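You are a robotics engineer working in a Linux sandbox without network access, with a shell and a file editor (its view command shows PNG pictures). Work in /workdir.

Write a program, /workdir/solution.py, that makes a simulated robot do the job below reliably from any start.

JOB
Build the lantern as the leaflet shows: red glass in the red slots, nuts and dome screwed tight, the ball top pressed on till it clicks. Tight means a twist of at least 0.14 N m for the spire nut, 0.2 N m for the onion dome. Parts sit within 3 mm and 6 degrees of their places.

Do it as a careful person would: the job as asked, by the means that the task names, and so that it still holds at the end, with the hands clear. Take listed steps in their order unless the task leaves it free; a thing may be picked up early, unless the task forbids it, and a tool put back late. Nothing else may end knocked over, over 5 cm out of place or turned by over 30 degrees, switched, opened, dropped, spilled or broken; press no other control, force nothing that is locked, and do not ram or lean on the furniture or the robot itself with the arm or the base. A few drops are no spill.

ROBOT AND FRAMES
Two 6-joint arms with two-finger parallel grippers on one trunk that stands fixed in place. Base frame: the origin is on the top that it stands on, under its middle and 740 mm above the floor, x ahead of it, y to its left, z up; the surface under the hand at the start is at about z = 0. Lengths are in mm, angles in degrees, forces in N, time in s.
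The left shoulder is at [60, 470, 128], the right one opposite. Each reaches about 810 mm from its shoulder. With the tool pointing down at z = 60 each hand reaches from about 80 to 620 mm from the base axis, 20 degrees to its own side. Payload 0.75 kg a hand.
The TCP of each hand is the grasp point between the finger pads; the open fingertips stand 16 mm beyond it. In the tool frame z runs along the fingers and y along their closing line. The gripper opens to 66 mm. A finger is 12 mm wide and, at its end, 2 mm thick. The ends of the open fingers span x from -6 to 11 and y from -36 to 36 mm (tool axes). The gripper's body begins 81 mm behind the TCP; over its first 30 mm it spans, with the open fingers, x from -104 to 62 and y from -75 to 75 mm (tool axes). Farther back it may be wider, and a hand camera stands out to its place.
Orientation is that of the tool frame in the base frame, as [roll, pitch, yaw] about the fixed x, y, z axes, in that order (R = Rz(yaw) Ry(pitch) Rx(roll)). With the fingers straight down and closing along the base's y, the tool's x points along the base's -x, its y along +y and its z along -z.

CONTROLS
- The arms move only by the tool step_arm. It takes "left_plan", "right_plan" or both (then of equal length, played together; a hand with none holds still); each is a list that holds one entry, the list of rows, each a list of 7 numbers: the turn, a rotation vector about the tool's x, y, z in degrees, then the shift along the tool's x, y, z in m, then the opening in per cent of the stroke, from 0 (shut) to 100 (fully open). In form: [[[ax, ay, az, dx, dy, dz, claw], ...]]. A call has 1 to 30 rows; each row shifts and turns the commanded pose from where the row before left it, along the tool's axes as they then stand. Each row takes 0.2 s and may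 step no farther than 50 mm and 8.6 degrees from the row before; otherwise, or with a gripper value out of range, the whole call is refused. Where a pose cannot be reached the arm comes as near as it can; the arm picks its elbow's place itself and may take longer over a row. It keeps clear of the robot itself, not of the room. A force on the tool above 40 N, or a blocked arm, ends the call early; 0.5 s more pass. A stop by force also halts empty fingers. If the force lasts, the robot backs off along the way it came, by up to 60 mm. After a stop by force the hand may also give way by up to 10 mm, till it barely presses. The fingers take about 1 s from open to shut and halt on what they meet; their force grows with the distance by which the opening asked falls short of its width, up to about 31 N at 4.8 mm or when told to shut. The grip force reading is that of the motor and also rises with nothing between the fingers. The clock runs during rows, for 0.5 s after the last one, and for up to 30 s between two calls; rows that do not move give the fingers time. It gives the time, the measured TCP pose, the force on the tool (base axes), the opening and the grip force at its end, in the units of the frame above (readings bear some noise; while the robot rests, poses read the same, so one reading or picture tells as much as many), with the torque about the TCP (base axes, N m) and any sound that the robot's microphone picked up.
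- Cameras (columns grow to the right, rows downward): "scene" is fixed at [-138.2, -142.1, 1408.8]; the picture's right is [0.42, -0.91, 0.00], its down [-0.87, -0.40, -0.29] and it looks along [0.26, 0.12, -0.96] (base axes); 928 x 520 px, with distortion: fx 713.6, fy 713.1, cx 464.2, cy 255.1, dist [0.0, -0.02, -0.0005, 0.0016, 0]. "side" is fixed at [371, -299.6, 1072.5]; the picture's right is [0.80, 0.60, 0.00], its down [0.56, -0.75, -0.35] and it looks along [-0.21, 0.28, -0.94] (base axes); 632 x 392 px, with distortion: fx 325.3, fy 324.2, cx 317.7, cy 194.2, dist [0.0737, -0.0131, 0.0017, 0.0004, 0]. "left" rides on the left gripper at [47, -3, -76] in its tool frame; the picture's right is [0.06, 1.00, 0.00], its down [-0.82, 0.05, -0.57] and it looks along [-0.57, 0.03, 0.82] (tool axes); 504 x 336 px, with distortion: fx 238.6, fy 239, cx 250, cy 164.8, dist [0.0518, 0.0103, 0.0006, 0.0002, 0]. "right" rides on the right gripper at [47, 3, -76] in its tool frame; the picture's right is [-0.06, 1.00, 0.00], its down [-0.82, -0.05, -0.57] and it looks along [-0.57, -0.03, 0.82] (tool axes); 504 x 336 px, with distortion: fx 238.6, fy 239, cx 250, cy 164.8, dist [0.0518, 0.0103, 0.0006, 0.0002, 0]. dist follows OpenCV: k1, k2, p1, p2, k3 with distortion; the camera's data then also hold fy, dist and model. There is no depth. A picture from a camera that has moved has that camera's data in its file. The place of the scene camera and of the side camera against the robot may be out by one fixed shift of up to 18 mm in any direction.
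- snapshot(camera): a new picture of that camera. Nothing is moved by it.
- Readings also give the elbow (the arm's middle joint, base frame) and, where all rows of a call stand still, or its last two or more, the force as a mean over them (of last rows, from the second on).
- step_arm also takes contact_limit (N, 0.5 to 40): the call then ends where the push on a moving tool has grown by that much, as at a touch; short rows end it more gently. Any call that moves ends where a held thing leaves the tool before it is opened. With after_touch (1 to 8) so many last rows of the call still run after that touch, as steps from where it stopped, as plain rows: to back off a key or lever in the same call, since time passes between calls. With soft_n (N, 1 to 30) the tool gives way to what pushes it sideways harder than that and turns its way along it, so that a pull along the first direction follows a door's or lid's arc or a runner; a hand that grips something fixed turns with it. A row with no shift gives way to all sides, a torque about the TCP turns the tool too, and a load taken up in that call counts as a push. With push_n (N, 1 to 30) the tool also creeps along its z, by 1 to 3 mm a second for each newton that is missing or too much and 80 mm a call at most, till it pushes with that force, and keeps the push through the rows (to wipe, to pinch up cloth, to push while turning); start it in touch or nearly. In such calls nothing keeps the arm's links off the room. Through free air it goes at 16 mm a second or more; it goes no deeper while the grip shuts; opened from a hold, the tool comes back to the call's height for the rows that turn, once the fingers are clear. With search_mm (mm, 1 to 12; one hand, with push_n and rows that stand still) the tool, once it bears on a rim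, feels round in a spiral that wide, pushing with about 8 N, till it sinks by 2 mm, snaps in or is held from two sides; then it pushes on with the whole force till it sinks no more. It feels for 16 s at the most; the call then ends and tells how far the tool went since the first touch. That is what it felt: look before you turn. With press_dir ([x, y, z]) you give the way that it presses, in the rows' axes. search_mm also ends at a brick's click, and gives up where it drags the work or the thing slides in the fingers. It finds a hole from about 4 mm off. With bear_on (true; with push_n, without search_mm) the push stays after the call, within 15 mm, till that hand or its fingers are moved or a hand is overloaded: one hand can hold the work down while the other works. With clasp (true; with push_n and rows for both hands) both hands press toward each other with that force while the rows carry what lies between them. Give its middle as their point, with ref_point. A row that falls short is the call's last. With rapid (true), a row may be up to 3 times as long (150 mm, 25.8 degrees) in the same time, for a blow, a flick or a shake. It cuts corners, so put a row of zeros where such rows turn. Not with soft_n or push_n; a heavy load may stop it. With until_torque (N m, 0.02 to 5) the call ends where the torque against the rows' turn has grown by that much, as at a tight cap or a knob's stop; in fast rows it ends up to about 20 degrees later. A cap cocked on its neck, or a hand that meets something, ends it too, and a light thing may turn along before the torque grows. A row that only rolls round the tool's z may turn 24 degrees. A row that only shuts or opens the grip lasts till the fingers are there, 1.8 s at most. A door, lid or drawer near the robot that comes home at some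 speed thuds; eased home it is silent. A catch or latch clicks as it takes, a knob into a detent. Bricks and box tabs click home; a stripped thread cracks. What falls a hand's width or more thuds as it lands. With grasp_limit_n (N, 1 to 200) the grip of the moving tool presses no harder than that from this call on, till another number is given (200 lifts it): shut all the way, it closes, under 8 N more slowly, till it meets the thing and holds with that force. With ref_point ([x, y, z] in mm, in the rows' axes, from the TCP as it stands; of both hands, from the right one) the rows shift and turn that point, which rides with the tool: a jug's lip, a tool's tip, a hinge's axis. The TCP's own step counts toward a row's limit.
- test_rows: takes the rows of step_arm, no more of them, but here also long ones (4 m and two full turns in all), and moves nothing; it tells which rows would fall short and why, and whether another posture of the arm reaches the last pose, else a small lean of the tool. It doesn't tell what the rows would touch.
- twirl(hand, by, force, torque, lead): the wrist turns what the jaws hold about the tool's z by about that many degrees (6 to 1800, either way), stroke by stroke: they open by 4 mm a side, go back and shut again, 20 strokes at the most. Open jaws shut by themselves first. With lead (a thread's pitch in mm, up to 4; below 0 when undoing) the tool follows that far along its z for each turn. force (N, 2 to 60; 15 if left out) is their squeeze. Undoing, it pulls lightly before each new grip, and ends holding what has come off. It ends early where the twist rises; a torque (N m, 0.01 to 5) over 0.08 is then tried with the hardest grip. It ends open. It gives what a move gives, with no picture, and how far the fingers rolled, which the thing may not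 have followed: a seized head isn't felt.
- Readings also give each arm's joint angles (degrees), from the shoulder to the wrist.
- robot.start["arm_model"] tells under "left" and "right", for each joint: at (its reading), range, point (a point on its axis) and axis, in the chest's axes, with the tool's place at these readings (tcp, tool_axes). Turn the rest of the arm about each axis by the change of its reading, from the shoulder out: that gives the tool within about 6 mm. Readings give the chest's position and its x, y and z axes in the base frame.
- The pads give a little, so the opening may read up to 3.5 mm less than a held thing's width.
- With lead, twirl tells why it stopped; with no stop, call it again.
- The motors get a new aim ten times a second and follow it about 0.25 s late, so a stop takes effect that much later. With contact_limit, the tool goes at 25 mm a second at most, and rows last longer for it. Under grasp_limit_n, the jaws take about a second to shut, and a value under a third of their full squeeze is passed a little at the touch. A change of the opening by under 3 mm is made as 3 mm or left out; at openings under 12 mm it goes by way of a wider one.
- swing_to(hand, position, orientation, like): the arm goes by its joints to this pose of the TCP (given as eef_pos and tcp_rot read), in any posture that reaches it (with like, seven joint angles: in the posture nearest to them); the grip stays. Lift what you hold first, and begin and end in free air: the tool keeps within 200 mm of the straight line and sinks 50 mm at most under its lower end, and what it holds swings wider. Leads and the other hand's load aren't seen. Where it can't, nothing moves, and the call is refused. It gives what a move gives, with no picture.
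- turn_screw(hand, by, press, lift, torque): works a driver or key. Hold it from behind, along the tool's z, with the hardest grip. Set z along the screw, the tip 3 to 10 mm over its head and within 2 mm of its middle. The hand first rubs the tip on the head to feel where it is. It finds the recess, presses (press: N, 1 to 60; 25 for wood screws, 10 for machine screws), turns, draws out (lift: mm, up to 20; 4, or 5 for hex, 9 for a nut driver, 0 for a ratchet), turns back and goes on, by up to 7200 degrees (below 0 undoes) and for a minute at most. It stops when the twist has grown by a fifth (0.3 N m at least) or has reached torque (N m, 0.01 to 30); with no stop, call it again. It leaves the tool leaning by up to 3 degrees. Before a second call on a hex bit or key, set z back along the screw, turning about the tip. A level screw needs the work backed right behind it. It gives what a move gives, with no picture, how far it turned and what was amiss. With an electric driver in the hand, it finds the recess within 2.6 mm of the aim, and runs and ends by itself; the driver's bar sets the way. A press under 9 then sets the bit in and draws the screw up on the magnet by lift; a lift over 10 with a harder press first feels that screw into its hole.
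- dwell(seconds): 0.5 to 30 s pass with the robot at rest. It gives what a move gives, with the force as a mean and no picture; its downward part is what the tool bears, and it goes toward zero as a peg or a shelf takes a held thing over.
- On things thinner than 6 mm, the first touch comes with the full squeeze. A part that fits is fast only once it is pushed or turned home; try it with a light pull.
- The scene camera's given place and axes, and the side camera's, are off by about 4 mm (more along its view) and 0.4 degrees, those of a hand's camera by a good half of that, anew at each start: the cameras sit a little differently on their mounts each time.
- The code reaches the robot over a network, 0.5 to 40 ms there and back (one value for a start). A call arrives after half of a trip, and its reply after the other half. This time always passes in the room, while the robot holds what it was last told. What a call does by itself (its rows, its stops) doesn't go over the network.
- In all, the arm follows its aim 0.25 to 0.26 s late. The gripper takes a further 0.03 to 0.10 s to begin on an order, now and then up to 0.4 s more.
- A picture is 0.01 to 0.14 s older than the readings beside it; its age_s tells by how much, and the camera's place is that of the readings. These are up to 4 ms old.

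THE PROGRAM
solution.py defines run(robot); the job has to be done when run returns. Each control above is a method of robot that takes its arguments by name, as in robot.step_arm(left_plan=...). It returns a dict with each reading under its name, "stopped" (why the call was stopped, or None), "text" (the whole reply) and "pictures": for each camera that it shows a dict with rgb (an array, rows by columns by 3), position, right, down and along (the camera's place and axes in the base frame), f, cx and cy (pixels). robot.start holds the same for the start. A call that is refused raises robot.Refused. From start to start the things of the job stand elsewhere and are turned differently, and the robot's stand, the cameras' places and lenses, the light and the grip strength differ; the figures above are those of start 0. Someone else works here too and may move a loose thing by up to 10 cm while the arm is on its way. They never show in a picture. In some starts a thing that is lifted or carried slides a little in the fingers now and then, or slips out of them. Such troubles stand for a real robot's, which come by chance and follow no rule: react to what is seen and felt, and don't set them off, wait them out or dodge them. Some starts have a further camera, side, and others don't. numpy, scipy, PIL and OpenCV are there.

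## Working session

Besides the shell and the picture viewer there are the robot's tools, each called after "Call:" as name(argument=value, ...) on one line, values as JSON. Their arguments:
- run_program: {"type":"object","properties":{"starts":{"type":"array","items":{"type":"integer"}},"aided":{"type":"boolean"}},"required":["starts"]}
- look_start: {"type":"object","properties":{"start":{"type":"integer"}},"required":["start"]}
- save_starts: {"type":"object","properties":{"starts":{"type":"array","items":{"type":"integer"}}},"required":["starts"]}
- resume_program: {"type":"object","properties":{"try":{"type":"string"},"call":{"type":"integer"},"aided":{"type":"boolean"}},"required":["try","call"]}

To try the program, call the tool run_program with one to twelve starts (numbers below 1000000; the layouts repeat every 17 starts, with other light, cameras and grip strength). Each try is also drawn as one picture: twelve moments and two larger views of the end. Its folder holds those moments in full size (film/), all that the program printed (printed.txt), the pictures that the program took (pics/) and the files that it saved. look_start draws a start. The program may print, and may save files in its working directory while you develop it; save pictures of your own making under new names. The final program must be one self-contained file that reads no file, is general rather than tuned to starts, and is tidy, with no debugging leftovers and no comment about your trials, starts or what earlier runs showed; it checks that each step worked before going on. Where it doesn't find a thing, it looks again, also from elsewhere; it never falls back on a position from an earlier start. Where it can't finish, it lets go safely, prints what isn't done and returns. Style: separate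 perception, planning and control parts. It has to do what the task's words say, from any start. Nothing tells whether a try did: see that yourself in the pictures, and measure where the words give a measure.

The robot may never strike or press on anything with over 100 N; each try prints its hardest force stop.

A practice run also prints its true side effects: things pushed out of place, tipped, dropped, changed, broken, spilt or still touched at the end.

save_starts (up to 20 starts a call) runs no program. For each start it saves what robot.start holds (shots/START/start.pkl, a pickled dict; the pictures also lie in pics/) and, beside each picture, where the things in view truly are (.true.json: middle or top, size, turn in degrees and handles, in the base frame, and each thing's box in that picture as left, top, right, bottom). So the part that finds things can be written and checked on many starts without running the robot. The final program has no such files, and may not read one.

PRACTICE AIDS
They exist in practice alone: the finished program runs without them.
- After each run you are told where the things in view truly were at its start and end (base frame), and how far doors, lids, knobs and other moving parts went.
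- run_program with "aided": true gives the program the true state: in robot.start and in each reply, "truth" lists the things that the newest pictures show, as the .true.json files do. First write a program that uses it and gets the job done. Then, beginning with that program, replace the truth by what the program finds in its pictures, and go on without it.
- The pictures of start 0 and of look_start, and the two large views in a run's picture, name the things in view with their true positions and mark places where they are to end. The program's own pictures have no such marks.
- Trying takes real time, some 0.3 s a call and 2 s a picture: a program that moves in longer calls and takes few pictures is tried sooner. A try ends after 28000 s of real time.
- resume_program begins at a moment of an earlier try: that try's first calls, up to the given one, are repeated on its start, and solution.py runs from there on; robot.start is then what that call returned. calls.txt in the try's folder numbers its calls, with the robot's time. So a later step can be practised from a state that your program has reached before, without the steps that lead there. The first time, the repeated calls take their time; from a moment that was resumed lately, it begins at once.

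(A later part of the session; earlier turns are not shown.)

Call:
run_program(starts=[8,3,11,14], aided=true)

```text
start 8: the program ran to its end; ended at 562 s after 343 calls; force stops 0; side effects: none; picture: runs/034_start8/film.png
truly, at the start (base frame, mm): lantern base middle [264.0, -51.0, 63.0], turned -108.0 degrees; candle socket middle [449.0, -252.0, 14.0], turned -155.0 degrees; short candle middle [419.0, -118.0, 29.0], turned 29.0 degrees; lantern column middle [268.0, 368.0, 60.0], turned -97.0 degrees; pierced brass panel middle [370.0, 376.0, 59.0], turned -33.0 degrees; lantern column middle [262.0, 318.0, 60.0], turned -97.0 degrees; red glass panel middle [363.0, 226.0, 59.0], turned -33.0 degrees; lantern column middle [257.0, 268.0, 60.0], turned -97.0 degrees; pierced brass panel middle [368.0, 326.0, 59.0], turned -33.0 degrees; lantern column middle [251.0, 219.0, 60.0], turned -97.0 degrees; red glass panel middle [361.0, 176.0, 59.0], turned -33.0 degrees; lantern column middle [245.0, 169.0, 60.0], turned -97.0 degrees; pierced brass panel middle [365.0, 276.0, 59.0], turned -33.0 degrees; lantern column middle [240.0, 119.0, 60.0], turned -97.0 degrees; red glass panel middle [358.0, 126.0, 59.0], turned -33.0 degrees; lantern roof middle [307.0, -429.0, 14.0], turned -74.0 degrees
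truly, at the end (base frame, mm): lantern base middle [264.0, -51.0, 63.0], turned -108.0 degrees; candle socket middle [404.0, -284.0, 14.0], turned 129.0 degrees; short candle middle [402.0, -157.0, 29.0], turned 65.0 degrees; lantern column middle [268.0, 368.0, 60.0], turned -97.0 degrees; pierced brass panel middle [370.0, 376.0, 59.0], turned -33.0 degrees; lantern column middle [262.0, 318.0, 60.0], turned -97.0 degrees; red glass panel middle [363.0, 226.0, 59.0], turned -33.0 degrees; lantern column middle [257.0, 268.0, 60.0], turned -97.0 degrees; pierced brass panel middle [368.0, 326.0, 59.0], turned -33.0 degrees; lantern column middle [251.0, 219.0, 60.0], turned -97.0 degrees; red glass panel middle [361.0, 176.0, 59.0], turned -33.0 degrees; lantern column middle [245.0, 169.0, 60.0], turned -97.0 degrees; pierced brass panel middle [365.0, 276.0, 59.0], turned -33.0 degrees; lantern column middle [240.0, 119.0, 60.0], turned -97.0 degrees; red glass panel middle [358.0, 126.0, 59.0], turned -33.0 degrees; lantern roof middle [307.0, -429.0, 14.0], turned -74.0 degrees
troubles 0 | [342 557s] STOOD socket [ 395.82 -283.92   14.34] tilt 0.46 head 96.14 TRUE candle socket [404.0, -2 | [343 562s] real 516.31 cpu 83.37 MB 245

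start 3: the program ran to its end; ended at 999 s after 601 calls; force stops 0; side effects: none; picture: runs/034_start3/film.png
truly, at the start (base frame, mm): lantern base middle [289.0, -57.0, 63.0], turned -94.0 degrees; candle socket middle [137.0, -193.0, 14.0], turned -69.0 degrees; short candle middle [403.0, 50.0, 29.0], turned 24.0 degrees; lantern column middle [300.0, 351.0, 60.0], turned -94.0 degrees; pierced brass panel middle [391.0, 373.0, 59.0], turned -23.0 degrees; lantern column middle [296.0, 301.0, 60.0], turned -94.0 degrees; red glass panel middle [409.0, 224.0, 59.0], turned -23.0 degrees; lantern column middle [293.0, 251.0, 60.0], turned -94.0 degrees; pierced brass panel middle [397.0, 323.0, 59.0], turned -23.0 degrees; lantern column middle [289.0, 202.0, 60.0], turned -94.0 degrees; red glass panel middle [415.0, 174.0, 59.0], turned -23.0 degrees; lantern column middle [286.0, 152.0, 60.0], turned -94.0 degrees; pierced brass panel middle [403.0, 274.0, 59.0], turned -23.0 degrees; lantern column middle [282.0, 102.0, 60.0], turned -94.0 degrees; red glass panel middle [421.0, 125.0, 59.0], turned -23.0 degrees; lantern roof middle [274.0, -342.0, 14.0], turned -1.0 degrees
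truly, at the end (base frame, mm): lantern base middle [289.0, -57.0, 63.0], turned -94.0 degrees; candle socket middle [124.0, -144.0, 14.0], turned 50.0 degrees; short candle middle [155.0, 114.0, 29.0], turned -84.0 degrees; lantern column middle [300.0, 351.0, 60.0], turned -94.0 degrees; pierced brass panel middle [391.0, 373.0, 59.0], turned -23.0 degrees; lantern column middle [296.0, 301.0, 60.0], turned -94.0 degrees; red glass panel middle [409.0, 224.0, 59.0], turned -23.0 degrees; lantern column middle [293.0, 251.0, 60.0], turned -94.0 degrees; pierced brass panel middle [397.0, 323.0, 59.0], turned -23.0 degrees; lantern column middle [289.0, 202.0, 60.0], turned -94.0 degrees; red glass panel middle [415.0, 174.0, 59.0], turned -23.0 degrees; lantern column middle [286.0, 152.0, 60.0], turned -94.0 degrees; pierced brass panel middle [403.0, 274.0, 59.0], turned -23.0 degrees; lantern column middle [282.0, 102.0, 60.0], turned -94.0 degrees; red glass panel middle [421.0, 125.0, 59.0], turned -23.0 degrees; lantern roof middle [274.0, -342.0, 14.0], turned -1.0 degrees
troubles 3 | [600 994s] STOOD ball [ 394.78 -244.15   11.07] tilt 0.02 head 172.24  | [601 999s] real 936.37 cpu 141.04 MB 247

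start 11: the program ran to its end; ended at 861 s after 545 calls; force stops 0; side effects: none; picture: runs/034_start11/film.png
truly, at the start (base frame, mm): lantern base middle [276.0, -49.0, 63.0], turned -82.0 degrees; candle socket middle [132.0, -223.0, 14.0], turned -175.0 degrees; short candle middle [436.0, -57.0, 29.0], turned 57.0 degrees; lantern column middle [181.0, 404.0, 60.0], turned -84.0 degrees; pierced brass panel middle [324.0, 408.0, 59.0], turned -31.0 degrees; lantern column middle [186.0, 354.0, 60.0], turned -84.0 degrees; red glass panel middle [322.0, 258.0, 59.0], turned -31.0 degrees; lantern column middle [191.0, 304.0, 60.0], turned -84.0 degrees; pierced brass panel middle [323.0, 358.0, 59.0], turned -31.0 degrees; lantern column middle [196.0, 254.0, 60.0], turned -84.0 degrees; red glass panel middle [322.0, 208.0, 59.0], turned -31.0 degrees; lantern column middle [201.0, 205.0, 60.0], turned -84.0 degrees; pierced brass panel middle [323.0, 308.0, 59.0], turned -31.0 degrees; lantern column middle [206.0, 155.0, 60.0], turned -84.0 degrees; red glass panel middle [321.0, 158.0, 59.0], turned -31.0 degrees; lantern roof middle [264.0, -408.0, 14.0], turned 56.0 degrees
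truly, at the end (base frame, mm): lantern base middle [276.0, -49.0, 63.0], turned -82.0 degrees; candle socket middle [122.0, -110.0, 14.0], turned 139.0 degrees; short candle middle [408.0, -339.0, 29.0], turned 10.0 degrees; lantern column middle [181.0, 404.0, 60.0], turned -84.0 degrees; pierced brass panel middle [324.0, 408.0, 59.0], turned -31.0 degrees; lantern column middle [186.0, 354.0, 60.0], turned -84.0 degrees; red glass panel middle [322.0, 258.0, 59.0], turned -31.0 degrees; lantern column middle [191.0, 304.0, 60.0], turned -84.0 degrees; pierced brass panel middle [323.0, 358.0, 59.0], turned -31.0 degrees; lantern column middle [196.0, 254.0, 60.0], turned -84.0 degrees; red glass panel middle [322.0, 208.0, 59.0], turned -31.0 degrees; lantern column middle [201.0, 205.0, 60.0], turned -84.0 degrees; pierced brass panel middle [323.0, 308.0, 59.0], turned -31.0 degrees; lantern column middle [206.0, 155.0, 60.0], turned -84.0 degrees; red glass panel middle [321.0, 158.0, 59.0], turned -31.0 degrees; lantern roof middle [264.0, -408.0, 14.0], turned 56.0 degrees
troubles 4 | [544 855s] STOOD ball [ 300.33 -224.3     9.64] tilt 0.05 head 84.48  | [545 861s] real 829.18 cpu 118.06 MB 241

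start 14: the program ran to its end; ended at 629 s after 390 calls; force stops 0; side effects: none; picture: runs/034_start14/film.png
truly, at the start (base frame, mm): lantern base middle [269.0, -35.0, 63.0], turned -89.0 degrees; candle socket middle [524.0, -348.0, 14.0], turned 131.0 degrees; short candle middle [465.0, -115.0, 29.0], turned -127.0 degrees; lantern column middle [245.0, 392.0, 60.0], turned -97.0 degrees; pierced brass panel middle [438.0, 332.0, 59.0], turned -26.0 degrees; lantern column middle [239.0, 342.0, 60.0], turned -97.0 degrees; red glass panel middle [449.0, 183.0, 59.0], turned -26.0 degrees; lantern column middle [234.0, 292.0, 60.0], turned -97.0 degrees; pierced brass panel middle [442.0, 282.0, 59.0], turned -26.0 degrees; lantern column middle [228.0, 243.0, 60.0], turned -97.0 degrees; red glass panel middle [452.0, 133.0, 59.0], turned -26.0 degrees; lantern column middle [222.0, 193.0, 60.0], turned -97.0 degrees; pierced brass panel middle [445.0, 233.0, 59.0], turned -26.0 degrees; lantern column middle [216.0, 143.0, 60.0], turned -97.0 degrees; red glass panel middle [456.0, 83.0, 59.0], turned -26.0 degrees; lantern roof middle [270.0, -329.0, 14.0], turned 109.0 degrees
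truly, at the end (base frame, mm): lantern base middle [269.0, -35.0, 63.0], turned -89.0 degrees; candle socket middle [457.0, -290.0, 14.0], turned -48.0 degrees; short candle middle [306.0, -201.0, 29.0], turned -22.0 degrees; lantern column middle [245.0, 392.0, 60.0], turned -97.0 degrees; pierced brass panel middle [438.0, 332.0, 59.0], turned -26.0 degrees; lantern column middle [239.0, 342.0, 60.0], turned -97.0 degrees; red glass panel middle [449.0, 183.0, 59.0], turned -26.0 degrees; lantern column middle [234.0, 292.0, 60.0], turned -97.0 degrees; pierced brass panel middle [442.0, 282.0, 59.0], turned -26.0 degrees; lantern column middle [228.0, 243.0, 60.0], turned -97.0 degrees; red glass panel middle [452.0, 133.0, 59.0], turned -26.0 degrees; lantern column middle [222.0, 193.0, 60.0], turned -97.0 degrees; pierced brass panel middle [445.0, 233.0, 59.0], turned -26.0 degrees; lantern column middle [216.0, 143.0, 60.0], turned -97.0 degrees; red glass panel middle [456.0, 83.0, 59.0], turned -26.0 degrees; lantern roof middle [319.0, -382.0, 14.0], turned 110.0 degrees
troubles 2 | [389 622s] STOOD socket [ 456.2  -286.29   14.73] tilt 0.11 head -29.51 TRUE candle socket [457.0, - | [390 629s] real 599.93 cpu 88.02 MB 241
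```

```bash
cd /workdir && for s in 8 3 11 14; do echo == $s; sed -n '/walls/,$p' runs/034_start$s/trace.txt | grep -h "TROUBLE\|SEEN\|STOOD\|Stopped\|identify\|wick\| move \|Error" | cut -c1-200 | sed 's/np.float64//g'; done;  for s in 8 3 11 14; do sed -n '1,/walls/p' runs/034_start$s/trace.txt | grep "identify" | grep "ball', ([0-9.]*), [01]), ('\|socket'" | cut -c1-150 | head -5; done
```

```text
== 8
[124 230s] identify [ 351.56 -221.12   10.  ] [('ball', (1.21), 0), ('ball', (1.03), 1), ('nut', (0.97), 1)]
[124 230s] SEEN ball [ 351.17 -221.05    9.65] tilt 73.06 head -135.63 
[124 230s] move ball right 7.50 tilt 52.00 grip 12 20 7 direct False [ 305.   -200.      3.09]
[157 271s] identify [ 310.52 -199.3    10.  ] [('ball', (1.37), 0), ('ball', (1.14), 1), ('nut', (1.01), 0)]
[157 271s] STOOD ball [ 308.68 -200.74    9.2 ] tilt 73.04 head -144.22 
[180 308s] identify [ 396.35 -172.43   10.  ] [('candle', (1.56), 0), ('ball', (0.9), 1), ('ball', (0.85), 0)]
[184 317s] wick 0.00 0.00
[184 317s] SEEN candle [ 395.01 -171.54   11.04] tilt 89.72 head -89.68 TRUE short candle [404.0, -177.0, 11.0] yaw -179.0 tilt 90 z [-4.0, 26.0]
[184 317s] move candle right 6.35 tilt 46.00 grip 39 22 7 direct True [ 395. -155.    0.]
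[218 362s] identify [ 394.99 -156.6    10.  ] [('candle', (1.76), 1), ('socket', (0.85), 1), ('ball', (0.82), 1)]
[218 362s] STOOD candle [ 395.13 -156.8    23.69] tilt 0.49 head -142.91 TRUE short candle [403.0, -157.0, 29.0] yaw 43.0 tilt 0 z [0.0, 57.0]
[240 397s] identify [ 421.73 -280.13   10.  ] [('socket', (1.52), 1), ('socket', (0.97), 0), ('candle', (0.77), 1)]
[240 397s] SEEN socket [ 420.8  -279.82   14.65] tilt 0.41 head -163.30 TRUE candle socket [430.0, -280.0, 14.0] yaw 91.0 tilt 0 z [0.0, 28.0]
[250 414s] identify [ 421.93 -279.97   10.  ] [('socket', (1.62), 1), ('socket', (1.02), 0), ('candle', (0.93), 1)]
[250 414s] STOOD socket [ 420.95 -279.96   14.41] tilt 0.37 head 82.67 TRUE candle socket [430.0, -280.0, 14.0] yaw 91.0 tilt 0 z [0.0, 28.0]
[272 452s] identify [ 394.76 -174.16   10.  ] [('candle', (1.56), 0), ('ball', (1.04), 0), ('ball', (0.91), 1)]
[276 462s] wick 0.00 0.00
[276 462s] SEEN candle [ 393.53 -173.43   11.12] tilt 89.72 head -91.30 TRUE short candle [402.0, -179.0, 11.0] yaw 179.0 tilt 90 z [-1.0, 23.0]
[276 462s] move candle right 5.76 tilt 46.00 grip 39 22 7 direct True [ 395. -155.    0.]
[310 507s] identify [ 394.61 -156.61   10.  ] [('candle', (1.79), 1), ('socket', (0.88), 1), ('ball', (0.84), 1)]
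[310 507s] STOOD candle [ 394.85 -156.81   23.61] tilt 0.51 head -143.30 TRUE short candle [402.0, -157.0, 29.0] yaw 65.0 tilt 0 z [0.0, 57.0]
[332 541s] identify [ 396.33 -284.13   10.  ] [('socket', (1.46), 1), ('socket', (0.9), 0), ('candle', (0.79), 1)]
[332 541s] SEEN socket [ 395.46 -283.9    14.46] tilt 0.39 head 151.23 TRUE candle socket [404.0, -284.0, 14.0] yaw 129.0 tilt 0 z [0.0, 28.0]
[342 557s] identify [ 396.25 -283.47   10.  ] [('socket', (1.66), 1), ('socket', (1.01), 0), ('candle', (0.92), 1)]
[342 557s] STOOD socket [ 395.82 -283.92   14.34] tilt 0.46 head 96.14 TRUE candle socket [404.0, -284.0, 14.0] yaw 129.0 tilt 0 z [0.0, 28.0]
== 3
[134 265s] identify [ 389.65 -241.35   10.  ] [('ball', (1.58), 0), ('ball', (1.27), 1), ('nut', (1.05), 0)]
[134 265s] SEEN ball [ 388.35 -242.34    8.72] tilt 73.02 head 173.38 
[134 265s] move ball right 5.71 tilt 32.00 grip 12 20 7 direct False [ 395.   -245.      0.35]
[167 305s] identify [ 395.55 -244.53   10.  ] [('ball', (1.69), 1), ('ball', (1.4), 0), ('nut', (1.14), 1)]
[167 305s] STOOD ball [ 395.16 -244.93   11.05] tilt 0.06 head 110.38 
[194 350s] identify [167.16 139.28  10.  ] [('candle', (1.67), 1), ('ball', (0.91), 1), ('ball', (0.86), 0)]
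[194 350s] SEEN candle [167.45 138.36  23.62] tilt 0.57 head -83.28 TRUE short candle [168.0, 137.0, 29.0] yaw 80.0 tilt 0 z [0.0, 57.0]
[204 370s] identify [167.66 139.21  10.  ] [('candle', (1.77), 1), ('ball', (0.86), 0), ('ball', (0.84), 1)]
[204 370s] STOOD candle [167.11 138.71  23.25] tilt 0.50 head 89.58 TRUE short candle [168.0, 137.0, 29.0] yaw 80.0 tilt 0 z [0.0, 57.0]
[227 414s] identify [ 144.8 -104.3   10. ] [('socket', (1.78), 1), ('socket', (1.04), 0), ('candle', (0.83), 0)]
[227 414s] SEEN socket [ 143.96 -106.07   13.68] tilt 0.25 head -5.67 TRUE candle socket [146.0, -105.0, 14.0] yaw 101.0 tilt 0 z [0.0, 28.0]
[237 437s] identify [ 143.9  -104.81   10.  ] [('socket', (1.79), 1), ('socket', (1.07), 0), ('candle', (0.96), 1)]
[237 437s] STOOD socket [ 144.15 -105.86   13.71] tilt 0.23 head -12.90 TRUE candle socket [146.0, -105.0, 14.0] yaw 101.0 tilt 0 z [0.0, 28.0]
[259 471s] identify [ 400.07 -239.87   10.  ] [('ball', (1.37), 0), ('nut', (1.06), 1), ('ball', (1.0), 1)]
[259 471s] SEEN ball [ 401.63 -239.66    9.  ] tilt 73.09 head 16.82 
[259 471s] move ball right 6.47 tilt 44.00 grip 12 20 7 direct False [ 395.   -245.      2.08]
[296 516s] identify [ 394.4  -245.57   10.  ] [('ball', (1.7), 1), ('ball', (1.41), 0), ('nut', (1.11), 1)]
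[296 516s] STOOD ball [ 395.15 -245.59   10.77] tilt 0.05 head -110.45 
[322 571s] identify [162.1  119.62  10.  ] [('candle', (1.66), 0), ('ball', (0.98), 0), ('ball', (0.96), 1)]
[326 579s] wick 0.00 0.00
[326 579s] SEEN candle [162.67 122.01  11.03] tilt 89.77 head 70.14 TRUE short candle [162.0, 115.0, 11.0] yaw -20.0 tilt 90 z [-3.0, 25.0]
[326 579s] move candle left 5.81 tilt 46.00 grip 39 22 7 direct True [155. 115.   0.]
[349 606s] TROUBLE the candle is not where it was put [155. 115.  24.] ['check_placed'] TRUE short candle [119.0, 123.0, 11.0] yaw -109.0 tilt 90 z [-2.0, 24.0]
[360 627s] identify [114.  126.3  10. ] [('candle', (1.69), 0), ('ball', (1.05), 0), ('ball', (0.88), 1)]
[364 634s] wick 0.00 0.00
[364 634s] move candle left 4.11 tilt 42.00 grip 39 22 7 direct True [155. 115.   0.]
[388 666s] TROUBLE the candle is not where it was put [155. 115.  24.] ['check_placed'] TRUE short candle [175.0, 82.0, 11.0] yaw -145.0 tilt 90 z [-2.0, 24.0]
[399 686s] identify [176.72  80.11  10.  ] [('candle', (1.71), 0), ('ball', (1.03), 0), ('ball', (0.88), 1)]
[403 694s] wick 0.00 0.00
[403 694s] move candle left 8.78 tilt 90.00 grip 39 22 7 direct False [193.89 177.28  10.9 ]
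[422 717s] move candle left 4.20 tilt 42.00 grip 39 22 7 direct True [155. 115.   0.]
[443 746s] TROUBLE the candle is not where it was put [155. 115.  24.] ['check_placed'] TRUE short candle [154.0, 74.0, 11.0] yaw 178.0 tilt 90 z [-1.0, 23.0]
[454 767s] identify [152.73  70.82  10.  ] [('candle', (1.7), 0), ('ball', (1.15), 0), ('ball', (0.89), 1)]
[458 776s] wick 0.02 0.00
[458 776s] move candle left 8.56 tilt 90.00 grip 39 22 7 direct False [133.88 157.55  10.9 ]
[481 799s] move candle left 3.42 tilt 42.00 grip 39 22 7 direct True [155. 115.   0.]
[511 845s] identify [154.01 115.64  10.  ] [('candle', (1.78), 1), ('ball', (0.96), 0), ('ball', (0.85), 1)]
[511 845s] STOOD candle [154.54 115.88  23.38] tilt 0.36 head -77.34 TRUE short candle [155.0, 114.0, 29.0] yaw -84.0 tilt 0 z [0.0, 57.0]
[538 895s] identify [ 121.56 -143.81   10.  ] [('socket', (1.7), 1), ('socket', (1.05), 0), ('candle', (0.92), 1)]
[538 895s] SEEN socket [ 122.96 -144.14   13.7 ] tilt 0.64 head 139.35 TRUE candle socket [124.0, -144.0, 14.0] yaw 50.0 tilt 0 z [0.0, 28.0]
[548 914s] identify [ 123.03 -143.18   10.  ] [('socket', (1.75), 1), ('candle', (0.95), 1), ('socket', (0.91), 0)]
[548 914s] STOOD socket [ 122.54 -144.28   13.81] tilt 0.61 head -137.44 TRUE candle socket [124.0, -144.0, 14.0] yaw 50.0 tilt 0 z [0.0, 28.0]
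[570 954s] identify [ 410.15 -195.22   10.  ] [('ball', (1.63), 0), ('ball', (1.35), 1), ('nut', (1.03), 0)]
[570 954s] SEEN ball [ 409.83 -197.4     9.57] tilt 73.04 head -102.72 
[570 954s] move ball right 5.94 tilt 32.00 grip 12 20 7 direct False [ 395.   -245.      0.35]
[600 994s] identify [ 395.09 -243.58   10.  ] [('ball', (1.63), 1), ('ball', (1.37), 0), ('nut', (1.12), 1)]
[600 994s] STOOD ball [ 394.78 -244.15   11.07] tilt 0.02 head 172.24 
== 11
[120 228s] identify [ 338.53 -231.64   10.  ] [('ball', (1.53), 1), ('ball', (1.23), 0), ('nut', (1.15), 1)]
[120 228s] SEEN ball [ 339.38 -230.61   10.58] tilt 0.07 head 73.90 
[130 245s] identify [ 338.74 -231.62   10.  ] [('ball', (1.67), 1), ('ball', (1.47), 0), ('nut', (1.21), 1)]
[130 245s] STOOD ball [ 339.44 -230.73   10.64] tilt 0.04 head 82.39 
[156 283s] identify [ 416.1  -306.52   10.  ] [('candle', (1.49), 0), ('ball', (1.07), 0), ('ball', (0.91), 1)]
[160 289s] wick 0.00 0.00
[160 289s] SEEN candle [ 415.66 -305.76   10.22] tilt 90.06 head 176.05 TRUE short candle [419.0, -310.0, 11.0] yaw -95.0 tilt 90 z [-1.0, 24.0]
[160 289s] move candle right 3.55 tilt 46.00 grip 39 22 7 direct True [ 395. -320.    0.]
[179 313s] TROUBLE the candle is not where it was put [ 395. -320.   24.] ['check_placed'] TRUE short candle [430.0, -327.0, 11.0] yaw -96.0 tilt 90 z [-3.0, 25.0]
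[190 332s] identify [ 435.22 -323.88   10.  ] [('candle', (1.45), 0), ('ball', (0.99), 0), ('ball', (0.88), 1)]
[194 338s] wick 0.00 0.00
[194 338s] move candle right 3.52 tilt 46.00 grip 39 22 7 direct True [ 395. -320.    0.]
[223 377s] identify [ 394.54 -319.96   10.  ] [('candle', (1.74), 1), ('ball', (0.95), 1), ('nut', (0.89), 1)]
[223 377s] STOOD candle [ 394.14 -319.23   23.54] tilt 0.41 head -176.09 TRUE short candle [393.0, -323.0, 29.0] yaw 177.0 tilt 0 z [0.0, 57.0]
[245 415s] identify [ 137.17 -137.76   10.  ] [('socket', (1.72), 1), ('socket', (0.98), 0), ('candle', (0.86), 1)]
[245 415s] SEEN socket [ 137.13 -138.98   14.45] tilt 0.29 head -90.06 TRUE candle socket [138.0, -140.0, 14.0] yaw 116.0 tilt 0 z [0.0, 28.0]
[255 433s] identify [ 137.41 -138.73   10.  ] [('socket', (1.71), 1), ('socket', (0.97), 0), ('candle', (0.9), 1)]
[255 433s] STOOD socket [ 137.62 -138.37   14.46] tilt 0.27 head 115.88 TRUE candle socket [138.0, -140.0, 14.0] yaw 116.0 tilt 0 z [0.0, 28.0]
[277 469s] identify [ 341.93 -229.61   10.  ] [('ball', (1.47), 0), ('nut', (1.06), 1), ('ball', (1.02), 1)]
[277 469s] SEEN ball [ 342.72 -230.05    9.03] tilt 73.02 head 5.83 
[277 469s] move ball right 5.87 tilt 32.00 grip 12 20 7 direct False [ 320.   -215.      0.35]
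[306 508s] identify [ 320.56 -215.08   10.  ] [('ball', (1.63), 1), ('ball', (1.48), 0), ('nut', (1.2), 1)]
[306 508s] STOOD ball [ 321.04 -214.31   10.91] tilt 0.05 head 81.18 
[328 542s] identify [ 412.72 -324.2    10.  ] [('candle', (1.6), 0), ('ball', (1.03), 0), ('ball', (0.93), 1)]
[332 550s] wick 0.00 0.00
[332 550s] SEEN candle [ 412.65 -323.21   10.96] tilt 89.75 head 173.47 TRUE short candle [415.0, -327.0, 11.0] yaw 83.0 tilt 90 z [-1.0, 23.0]
[332 550s] move candle right 3.41 tilt 46.00 grip 39 22 7 direct True [ 410. -335.    0.]
[358 576s] TROUBLE the candle is not where it was put [ 410. -335.   24.] ['check_placed'] TRUE short candle [434.0, -364.0, 11.0] yaw 43.0 tilt 90 z [-3.0, 25.0]
[369 596s] identify [ 438.83 -363.47   10.  ] [('candle', (1.62), 0), ('ball', (1.01), 0), ('ball', (0.97), 1)]
[373 603s] wick 0.00 0.00
[373 603s] move candle right 3.48 tilt 46.00 grip 39 22 7 direct True [ 410. -335.    0.]
[396 629s] TROUBLE the candle is not where it was put [ 410. -335.   24.] ['check_placed'] TRUE short candle [387.0, -365.0, 11.0] yaw -38.0 tilt 90 z [-2.0, 25.0]
[407 644s] identify [ 386.66 -366.2    10.  ] [('candle', (1.52), 0), ('ball', (1.04), 0), ('ball', (0.9), 1)]
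[411 653s] wick 0.00 0.00
[411 653s] move candle right 4.20 tilt 46.00 grip 39 22 7 direct True [ 410. -335.    0.]
[432 678s] TROUBLE the candle is not where it was put [ 410. -335.   24.] ['check_placed'] TRUE short candle [402.0, -367.0, 11.0] yaw -14.0 tilt 90 z [-4.0, 26.0]
[443 693s] identify [ 403.33 -368.11   10.  ] [('candle', (1.69), 0), ('ball', (1.01), 0), ('ball', (0.92), 1)]
[447 698s] wick 0.00 0.00
[447 698s] move candle right 3.56 tilt 46.00 grip 39 22 7 direct True [ 410. -335.    0.]
[480 738s] identify [ 408.77 -335.44   10.  ] [('candle', (1.81), 1), ('ball', (0.92), 1), ('socket', (0.85), 1)]
[480 738s] STOOD candle [ 410.1  -335.02   23.93] tilt 0.78 head 38.58 TRUE short candle [408.0, -339.0, 29.0] yaw 10.0 tilt 0 z [0.0, 57.0]
[502 779s] identify [ 122.79 -106.99   10.  ] [('socket', (1.74), 1), ('socket', (0.99), 0), ('candle', (0.92), 1)]
[502 779s] SEEN socket [ 121.87 -107.99   14.45] tilt 0.49 head -23.76 TRUE candle socket [122.0, -110.0, 14.0] yaw 139.0 tilt 0 z [0.0, 28.0]
[512 802s] identify [ 122.43 -107.35   10.  ] [('socket', (1.74), 1), ('socket', (0.98), 0), ('candle', (0.94), 1)]
[512 802s] STOOD socket [ 121.78 -108.2    14.43] tilt 0.43 head -25.63 TRUE candle socket [122.0, -110.0, 14.0] yaw 139.0 tilt 0 z [0.0, 28.0]
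[534 838s] identify [ 300.39 -223.85   10.  ] [('ball', (1.33), 1), ('ball', (1.18), 0), ('nut', (1.02), 1)]
[534 838s] SEEN ball [ 300.47 -224.23    9.91] tilt 0.05 head 84.58 
[544 855s] identify [ 300.27 -225.19   10.  ] [('ball', (1.19), 1), ('ball', (1.15), 0), ('nut', (1.09), 1)]
[544 855s] STOOD ball [ 300.33 -224.3     9.64] tilt 0.05 head 84.48 
== 14
[123 234s] identify [ 388.76 -271.36   10.  ] [('ball', (1.31), 1), ('ball', (1.25), 0), ('nut', (1.06), 1)]
[123 234s] SEEN ball [ 389.25 -271.82   10.12] tilt 0.11 head -168.75 
[133 251s] identify [ 388.35 -271.49   10.  ] [('ball', (1.47), 0), ('ball', (1.42), 1), ('nut', (1.12), 1)]
[133 251s] STOOD ball [ 388.7  -269.62    9.48] tilt 72.97 head -69.76 
[156 284s] identify [ 433.25 -165.9    10.  ] [('candle', (1.79), 0), ('ball', (1.1), 0), ('ball', (0.91), 1)]
[160 291s] wick 0.00 0.00
[160 291s] SEEN candle [ 432.05 -166.95   11.03] tilt 89.59 head -68.81 TRUE short candle [433.0, -165.0, 11.0] yaw 21.0 tilt 90 z [-1.0, 24.0]
[160 291s] move candle right 3.26 tilt 46.00 grip 39 22 7 direct True [ 305. -200.    0.]
[183 316s] TROUBLE the candle is not where it was put [ 305. -200.   24.] ['check_placed'] TRUE short candle [269.0, -201.0, 11.0] yaw 92.0 tilt 90 z [-2.0, 24.0]
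[194 332s] identify [ 262.75 -198.62   10.  ] [('candle', (1.57), 0), ('ball', (1.1), 0), ('ball', (0.96), 1)]
[198 341s] wick 0.00 0.00
[198 341s] move candle right 3.96 tilt 46.00 grip 39 22 7 direct True [ 305. -200.    0.]
[223 370s] TROUBLE the candle is not where it was put [ 305. -200.   24.] ['check_placed'] TRUE short candle [290.0, -211.0, 11.0] yaw 115.0 tilt 90 z [-4.0, 26.0]
[234 388s] identify [ 285.14 -209.59   10.  ] [('candle', (1.72), 0), ('ball', (1.01), 0), ('ball', (0.91), 1)]
[238 394s] wick 0.00 0.00
[238 394s] move candle right 4.62 tilt 46.00 grip 39 22 7 direct True [ 305. -200.    0.]
[267 429s] identify [ 304.39 -197.79   10.  ] [('candle', (1.83), 1), ('ball', (0.91), 0), ('ball', (0.84), 1)]
[267 429s] STOOD candle [ 305.1  -198.31   23.55] tilt 0.45 head -174.81 TRUE short candle [306.0, -201.0, 29.0] yaw 40.0 tilt 0 z [0.0, 57.0]
[289 466s] identify [ 469.65 -327.29   10.  ] [('socket', (1.76), 1), ('socket', (1.1), 0), ('candle', (0.98), 1)]
[289 466s] SEEN socket [ 468.6  -326.56   14.46] tilt 0.24 head -44.61 TRUE candle socket [470.0, -330.0, 14.0] yaw -155.0 tilt 0 z [0.0, 28.0]
[299 484s] identify [ 469.79 -326.75   10.  ] [('socket', (1.77), 1), ('socket', (1.1), 0), ('candle', (0.99), 1)]
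[299 484s] STOOD socket [ 468.86 -326.98   14.5 ] tilt 0.20 head -46.08 TRUE candle socket [470.0, -330.0, 14.0] yaw -155.0 tilt 0 z [0.0, 28.0]
[321 517s] identify [ 322.47 -204.97   10.  ] [('candle', (1.73), 0), ('ball', (1.1), 0), ('ball', (0.96), 1)]
[325 526s] wick 0.00 0.00
[325 526s] SEEN candle [ 321.72 -205.16   10.99] tilt 89.97 head -19.29 TRUE short candle [328.0, -209.0, 11.0] yaw -110.0 tilt 90 z [-2.0, 24.0]
[325 526s] move candle right 4.05 tilt 46.00 grip 39 22 7 direct True [ 305. -200.    0.]
[356 569s] identify [ 303.79 -197.38   10.  ] [('candle', (1.82), 1), ('ball', (0.99), 1), ('ball', (0.97), 0)]
[356 569s] STOOD candle [ 304.58 -198.47   23.55] tilt 0.46 head 48.92 TRUE short candle [306.0, -201.0, 29.0] yaw -22.0 tilt 0 z [0.0, 57.0]
[379 605s] identify [ 456.58 -286.38   10.  ] [('socket', (1.74), 1), ('socket', (1.01), 0), ('candle', (0.83), 1)]
[379 605s] SEEN socket [ 456.02 -286.13   14.67] tilt 0.14 head 20.56 TRUE candle socket [457.0, -290.0, 14.0] yaw -48.0 tilt 0 z [0.0, 28.0]
[389 622s] identify [ 456.96 -286.64   10.  ] [('socket', (1.74), 1), ('socket', (0.96), 0), ('candle', (0.84), 1)]
[389 622s] STOOD socket [ 456.2  -286.29   14.73] tilt 0.11 head -29.51 TRUE candle socket [457.0, -290.0, 14.0] yaw -48.0 tilt 0 z [0.0, 28.0]
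[78 153s] identify [470.62   1.85  10.  ] [('nut', (1.33), 0), ('ball', (0.99), 1), ('nut', (0.95), 1)]
[82 160s] identify [ 383.6 -201.1   10. ] [('ball', (1.6), 1), ('ball', (1.41), 0), ('nut', (1.1), 1)]
[86 166s] identify [ 439.96 -251.19   10.  ] [('socket', (1.65), 1), ('socket', (0.9), 0), ('candle', (0.9), 1)]
[90 177s] identify [ 504.6 -324.3   10. ] [('dome', (1.68), 1), ('candle', (0.84), 1), ('socket', (0.8), 0)]
[94 183s] identify [ 314.56 -300.96   10.  ] [('nut', (1.3), 0), ('ball', (1.02), 1), ('ball', (0.98), 0)]
[77 146s] identify [447.88 -24.97  10.  ] [('nut', (1.52), 0), ('ball', (1.11), 1), ('ball', (1.09), 0)]
[82 158s] identify [452.32 -89.52  10.  ] [('ball', (1.68), 1), ('ball', (1.47), 0), ('nut', (1.13), 1)]
[87 175s] identify [492.78 131.05  10.  ] [('nut', (1.32), 0), ('ball', (1.06), 0), ('ball', (1.02), 1)]
[92 190s] identify [ 314.43 -197.99   10.  ] [('nut', (1.52), 0), ('ball', (1.13), 1), ('ball', (1.11), 0)]
[100 203s] identify [ 136.91 -192.42   10.  ] [('socket', (1.77), 1), ('socket', (1.06), 0), ('candle', (0.83), 1)]
[74 136s] identify [ 132.34 -220.2    10.  ] [('socket', (1.75), 1), ('socket', (1.01), 0), ('candle', (0.84), 1)]
[78 146s] identify [ 437.65 -216.32   10.  ] [('nut', (1.27), 0), ('ball', (1.01), 0), ('ball', (0.99), 1)]
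[82 153s] identify [ 453.56 -123.56   10.  ] [('nut', (1.28), 0), ('ball', (1.04), 0), ('ball', (1.01), 1)]
[86 163s] identify [436.94 -53.03  10.  ] [('candle', (1.78), 1), ('socket', (0.85), 0), ('nut', (0.83), 0)]
[90 173s] identify [497.09 -76.41  10.  ] [('ball', (1.52), 1), ('ball', (1.37), 0), ('nut', (1.21), 1)]
[75 142s] identify [ 377.36 -113.08   10.  ] [('nut', (1.46), 0), ('ball', (1.1), 0), ('ball', (1.04), 1)]
[79 150s] identify [390.96 -22.79  10.  ] [('nut', (1.45), 0), ('ball', (1.11), 1), ('ball', (1.09), 0)]
[83 160s] identify [ 464.15 -110.96   10.  ] [('candle', (1.77), 1), ('ball', (0.87), 1), ('ball', (0.85), 0)]
[87 167s] identify [ 418.01 -235.31   10.  ] [('ball', (1.62), 1), ('ball', (1.45), 0), ('nut', (1.13), 1)]
[91 175s] identify [ 524.86 -344.25   10.  ] [('socket', (1.76), 1), ('socket', (1.02), 0), ('candle', (0.88), 1)]
```

```bash
cd /workdir && wc -l src/*.py && ls dev && ls | tail -30
```

```text
   255 src/a_geometry.py
   130 src/b_parts.py
   202 src/c_tracker.py
   265 src/d_world.py
   318 src/e_search.py
   481 src/f_planner.py
   217 src/g_control.py
   330 src/h_lookout.py
   284 src/i_handling.py
   130 src/j_fastening.py
   214 src/z_job.py
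  2826 total
an1.py
an2.py
ba0.py
build.py
drop.py
dropsim.py
ed.py
fake.py
final.py
kin0.py
lib.py
mkresume.py
mont.py
names.py
plansim.py
state.py
t1.py
t10.py
t11.py
t12.py
t13.py
t14.py
t15.py
t16.py
t17.py
t18.py
t19.py
t2.py
t20.py
t21.py
t22.py
t23.py
t24.py
t25.py
t26.py
t27.py
t28.py
t29.py
t3.py
t30.py
t31.py
t32.py
t33.py
t34.py
t35.py
t36.py
t37.py
t38.py
t39.py
t4.py
t40.py
t41.py
t42.py
t43.py
t44.py
t45.py
t46.py
t47.py
t48.py
t49.py
t5.py
t50.py
t51.py
t52.py
t53.py
t54.py
t55.py
t56.py
t57.py
t58.py
t59.py
t6.py
t7.py
t8.py
t9.py
tiptest.py
top.py
top2.py
tr.sh
trace.py
x1.py
x2.py
x3.py
x4.py
x5.py
x6.py
x7.py
xc.py
zoom.py
dev
pics
runs
shots
solution.py
src
start0
```

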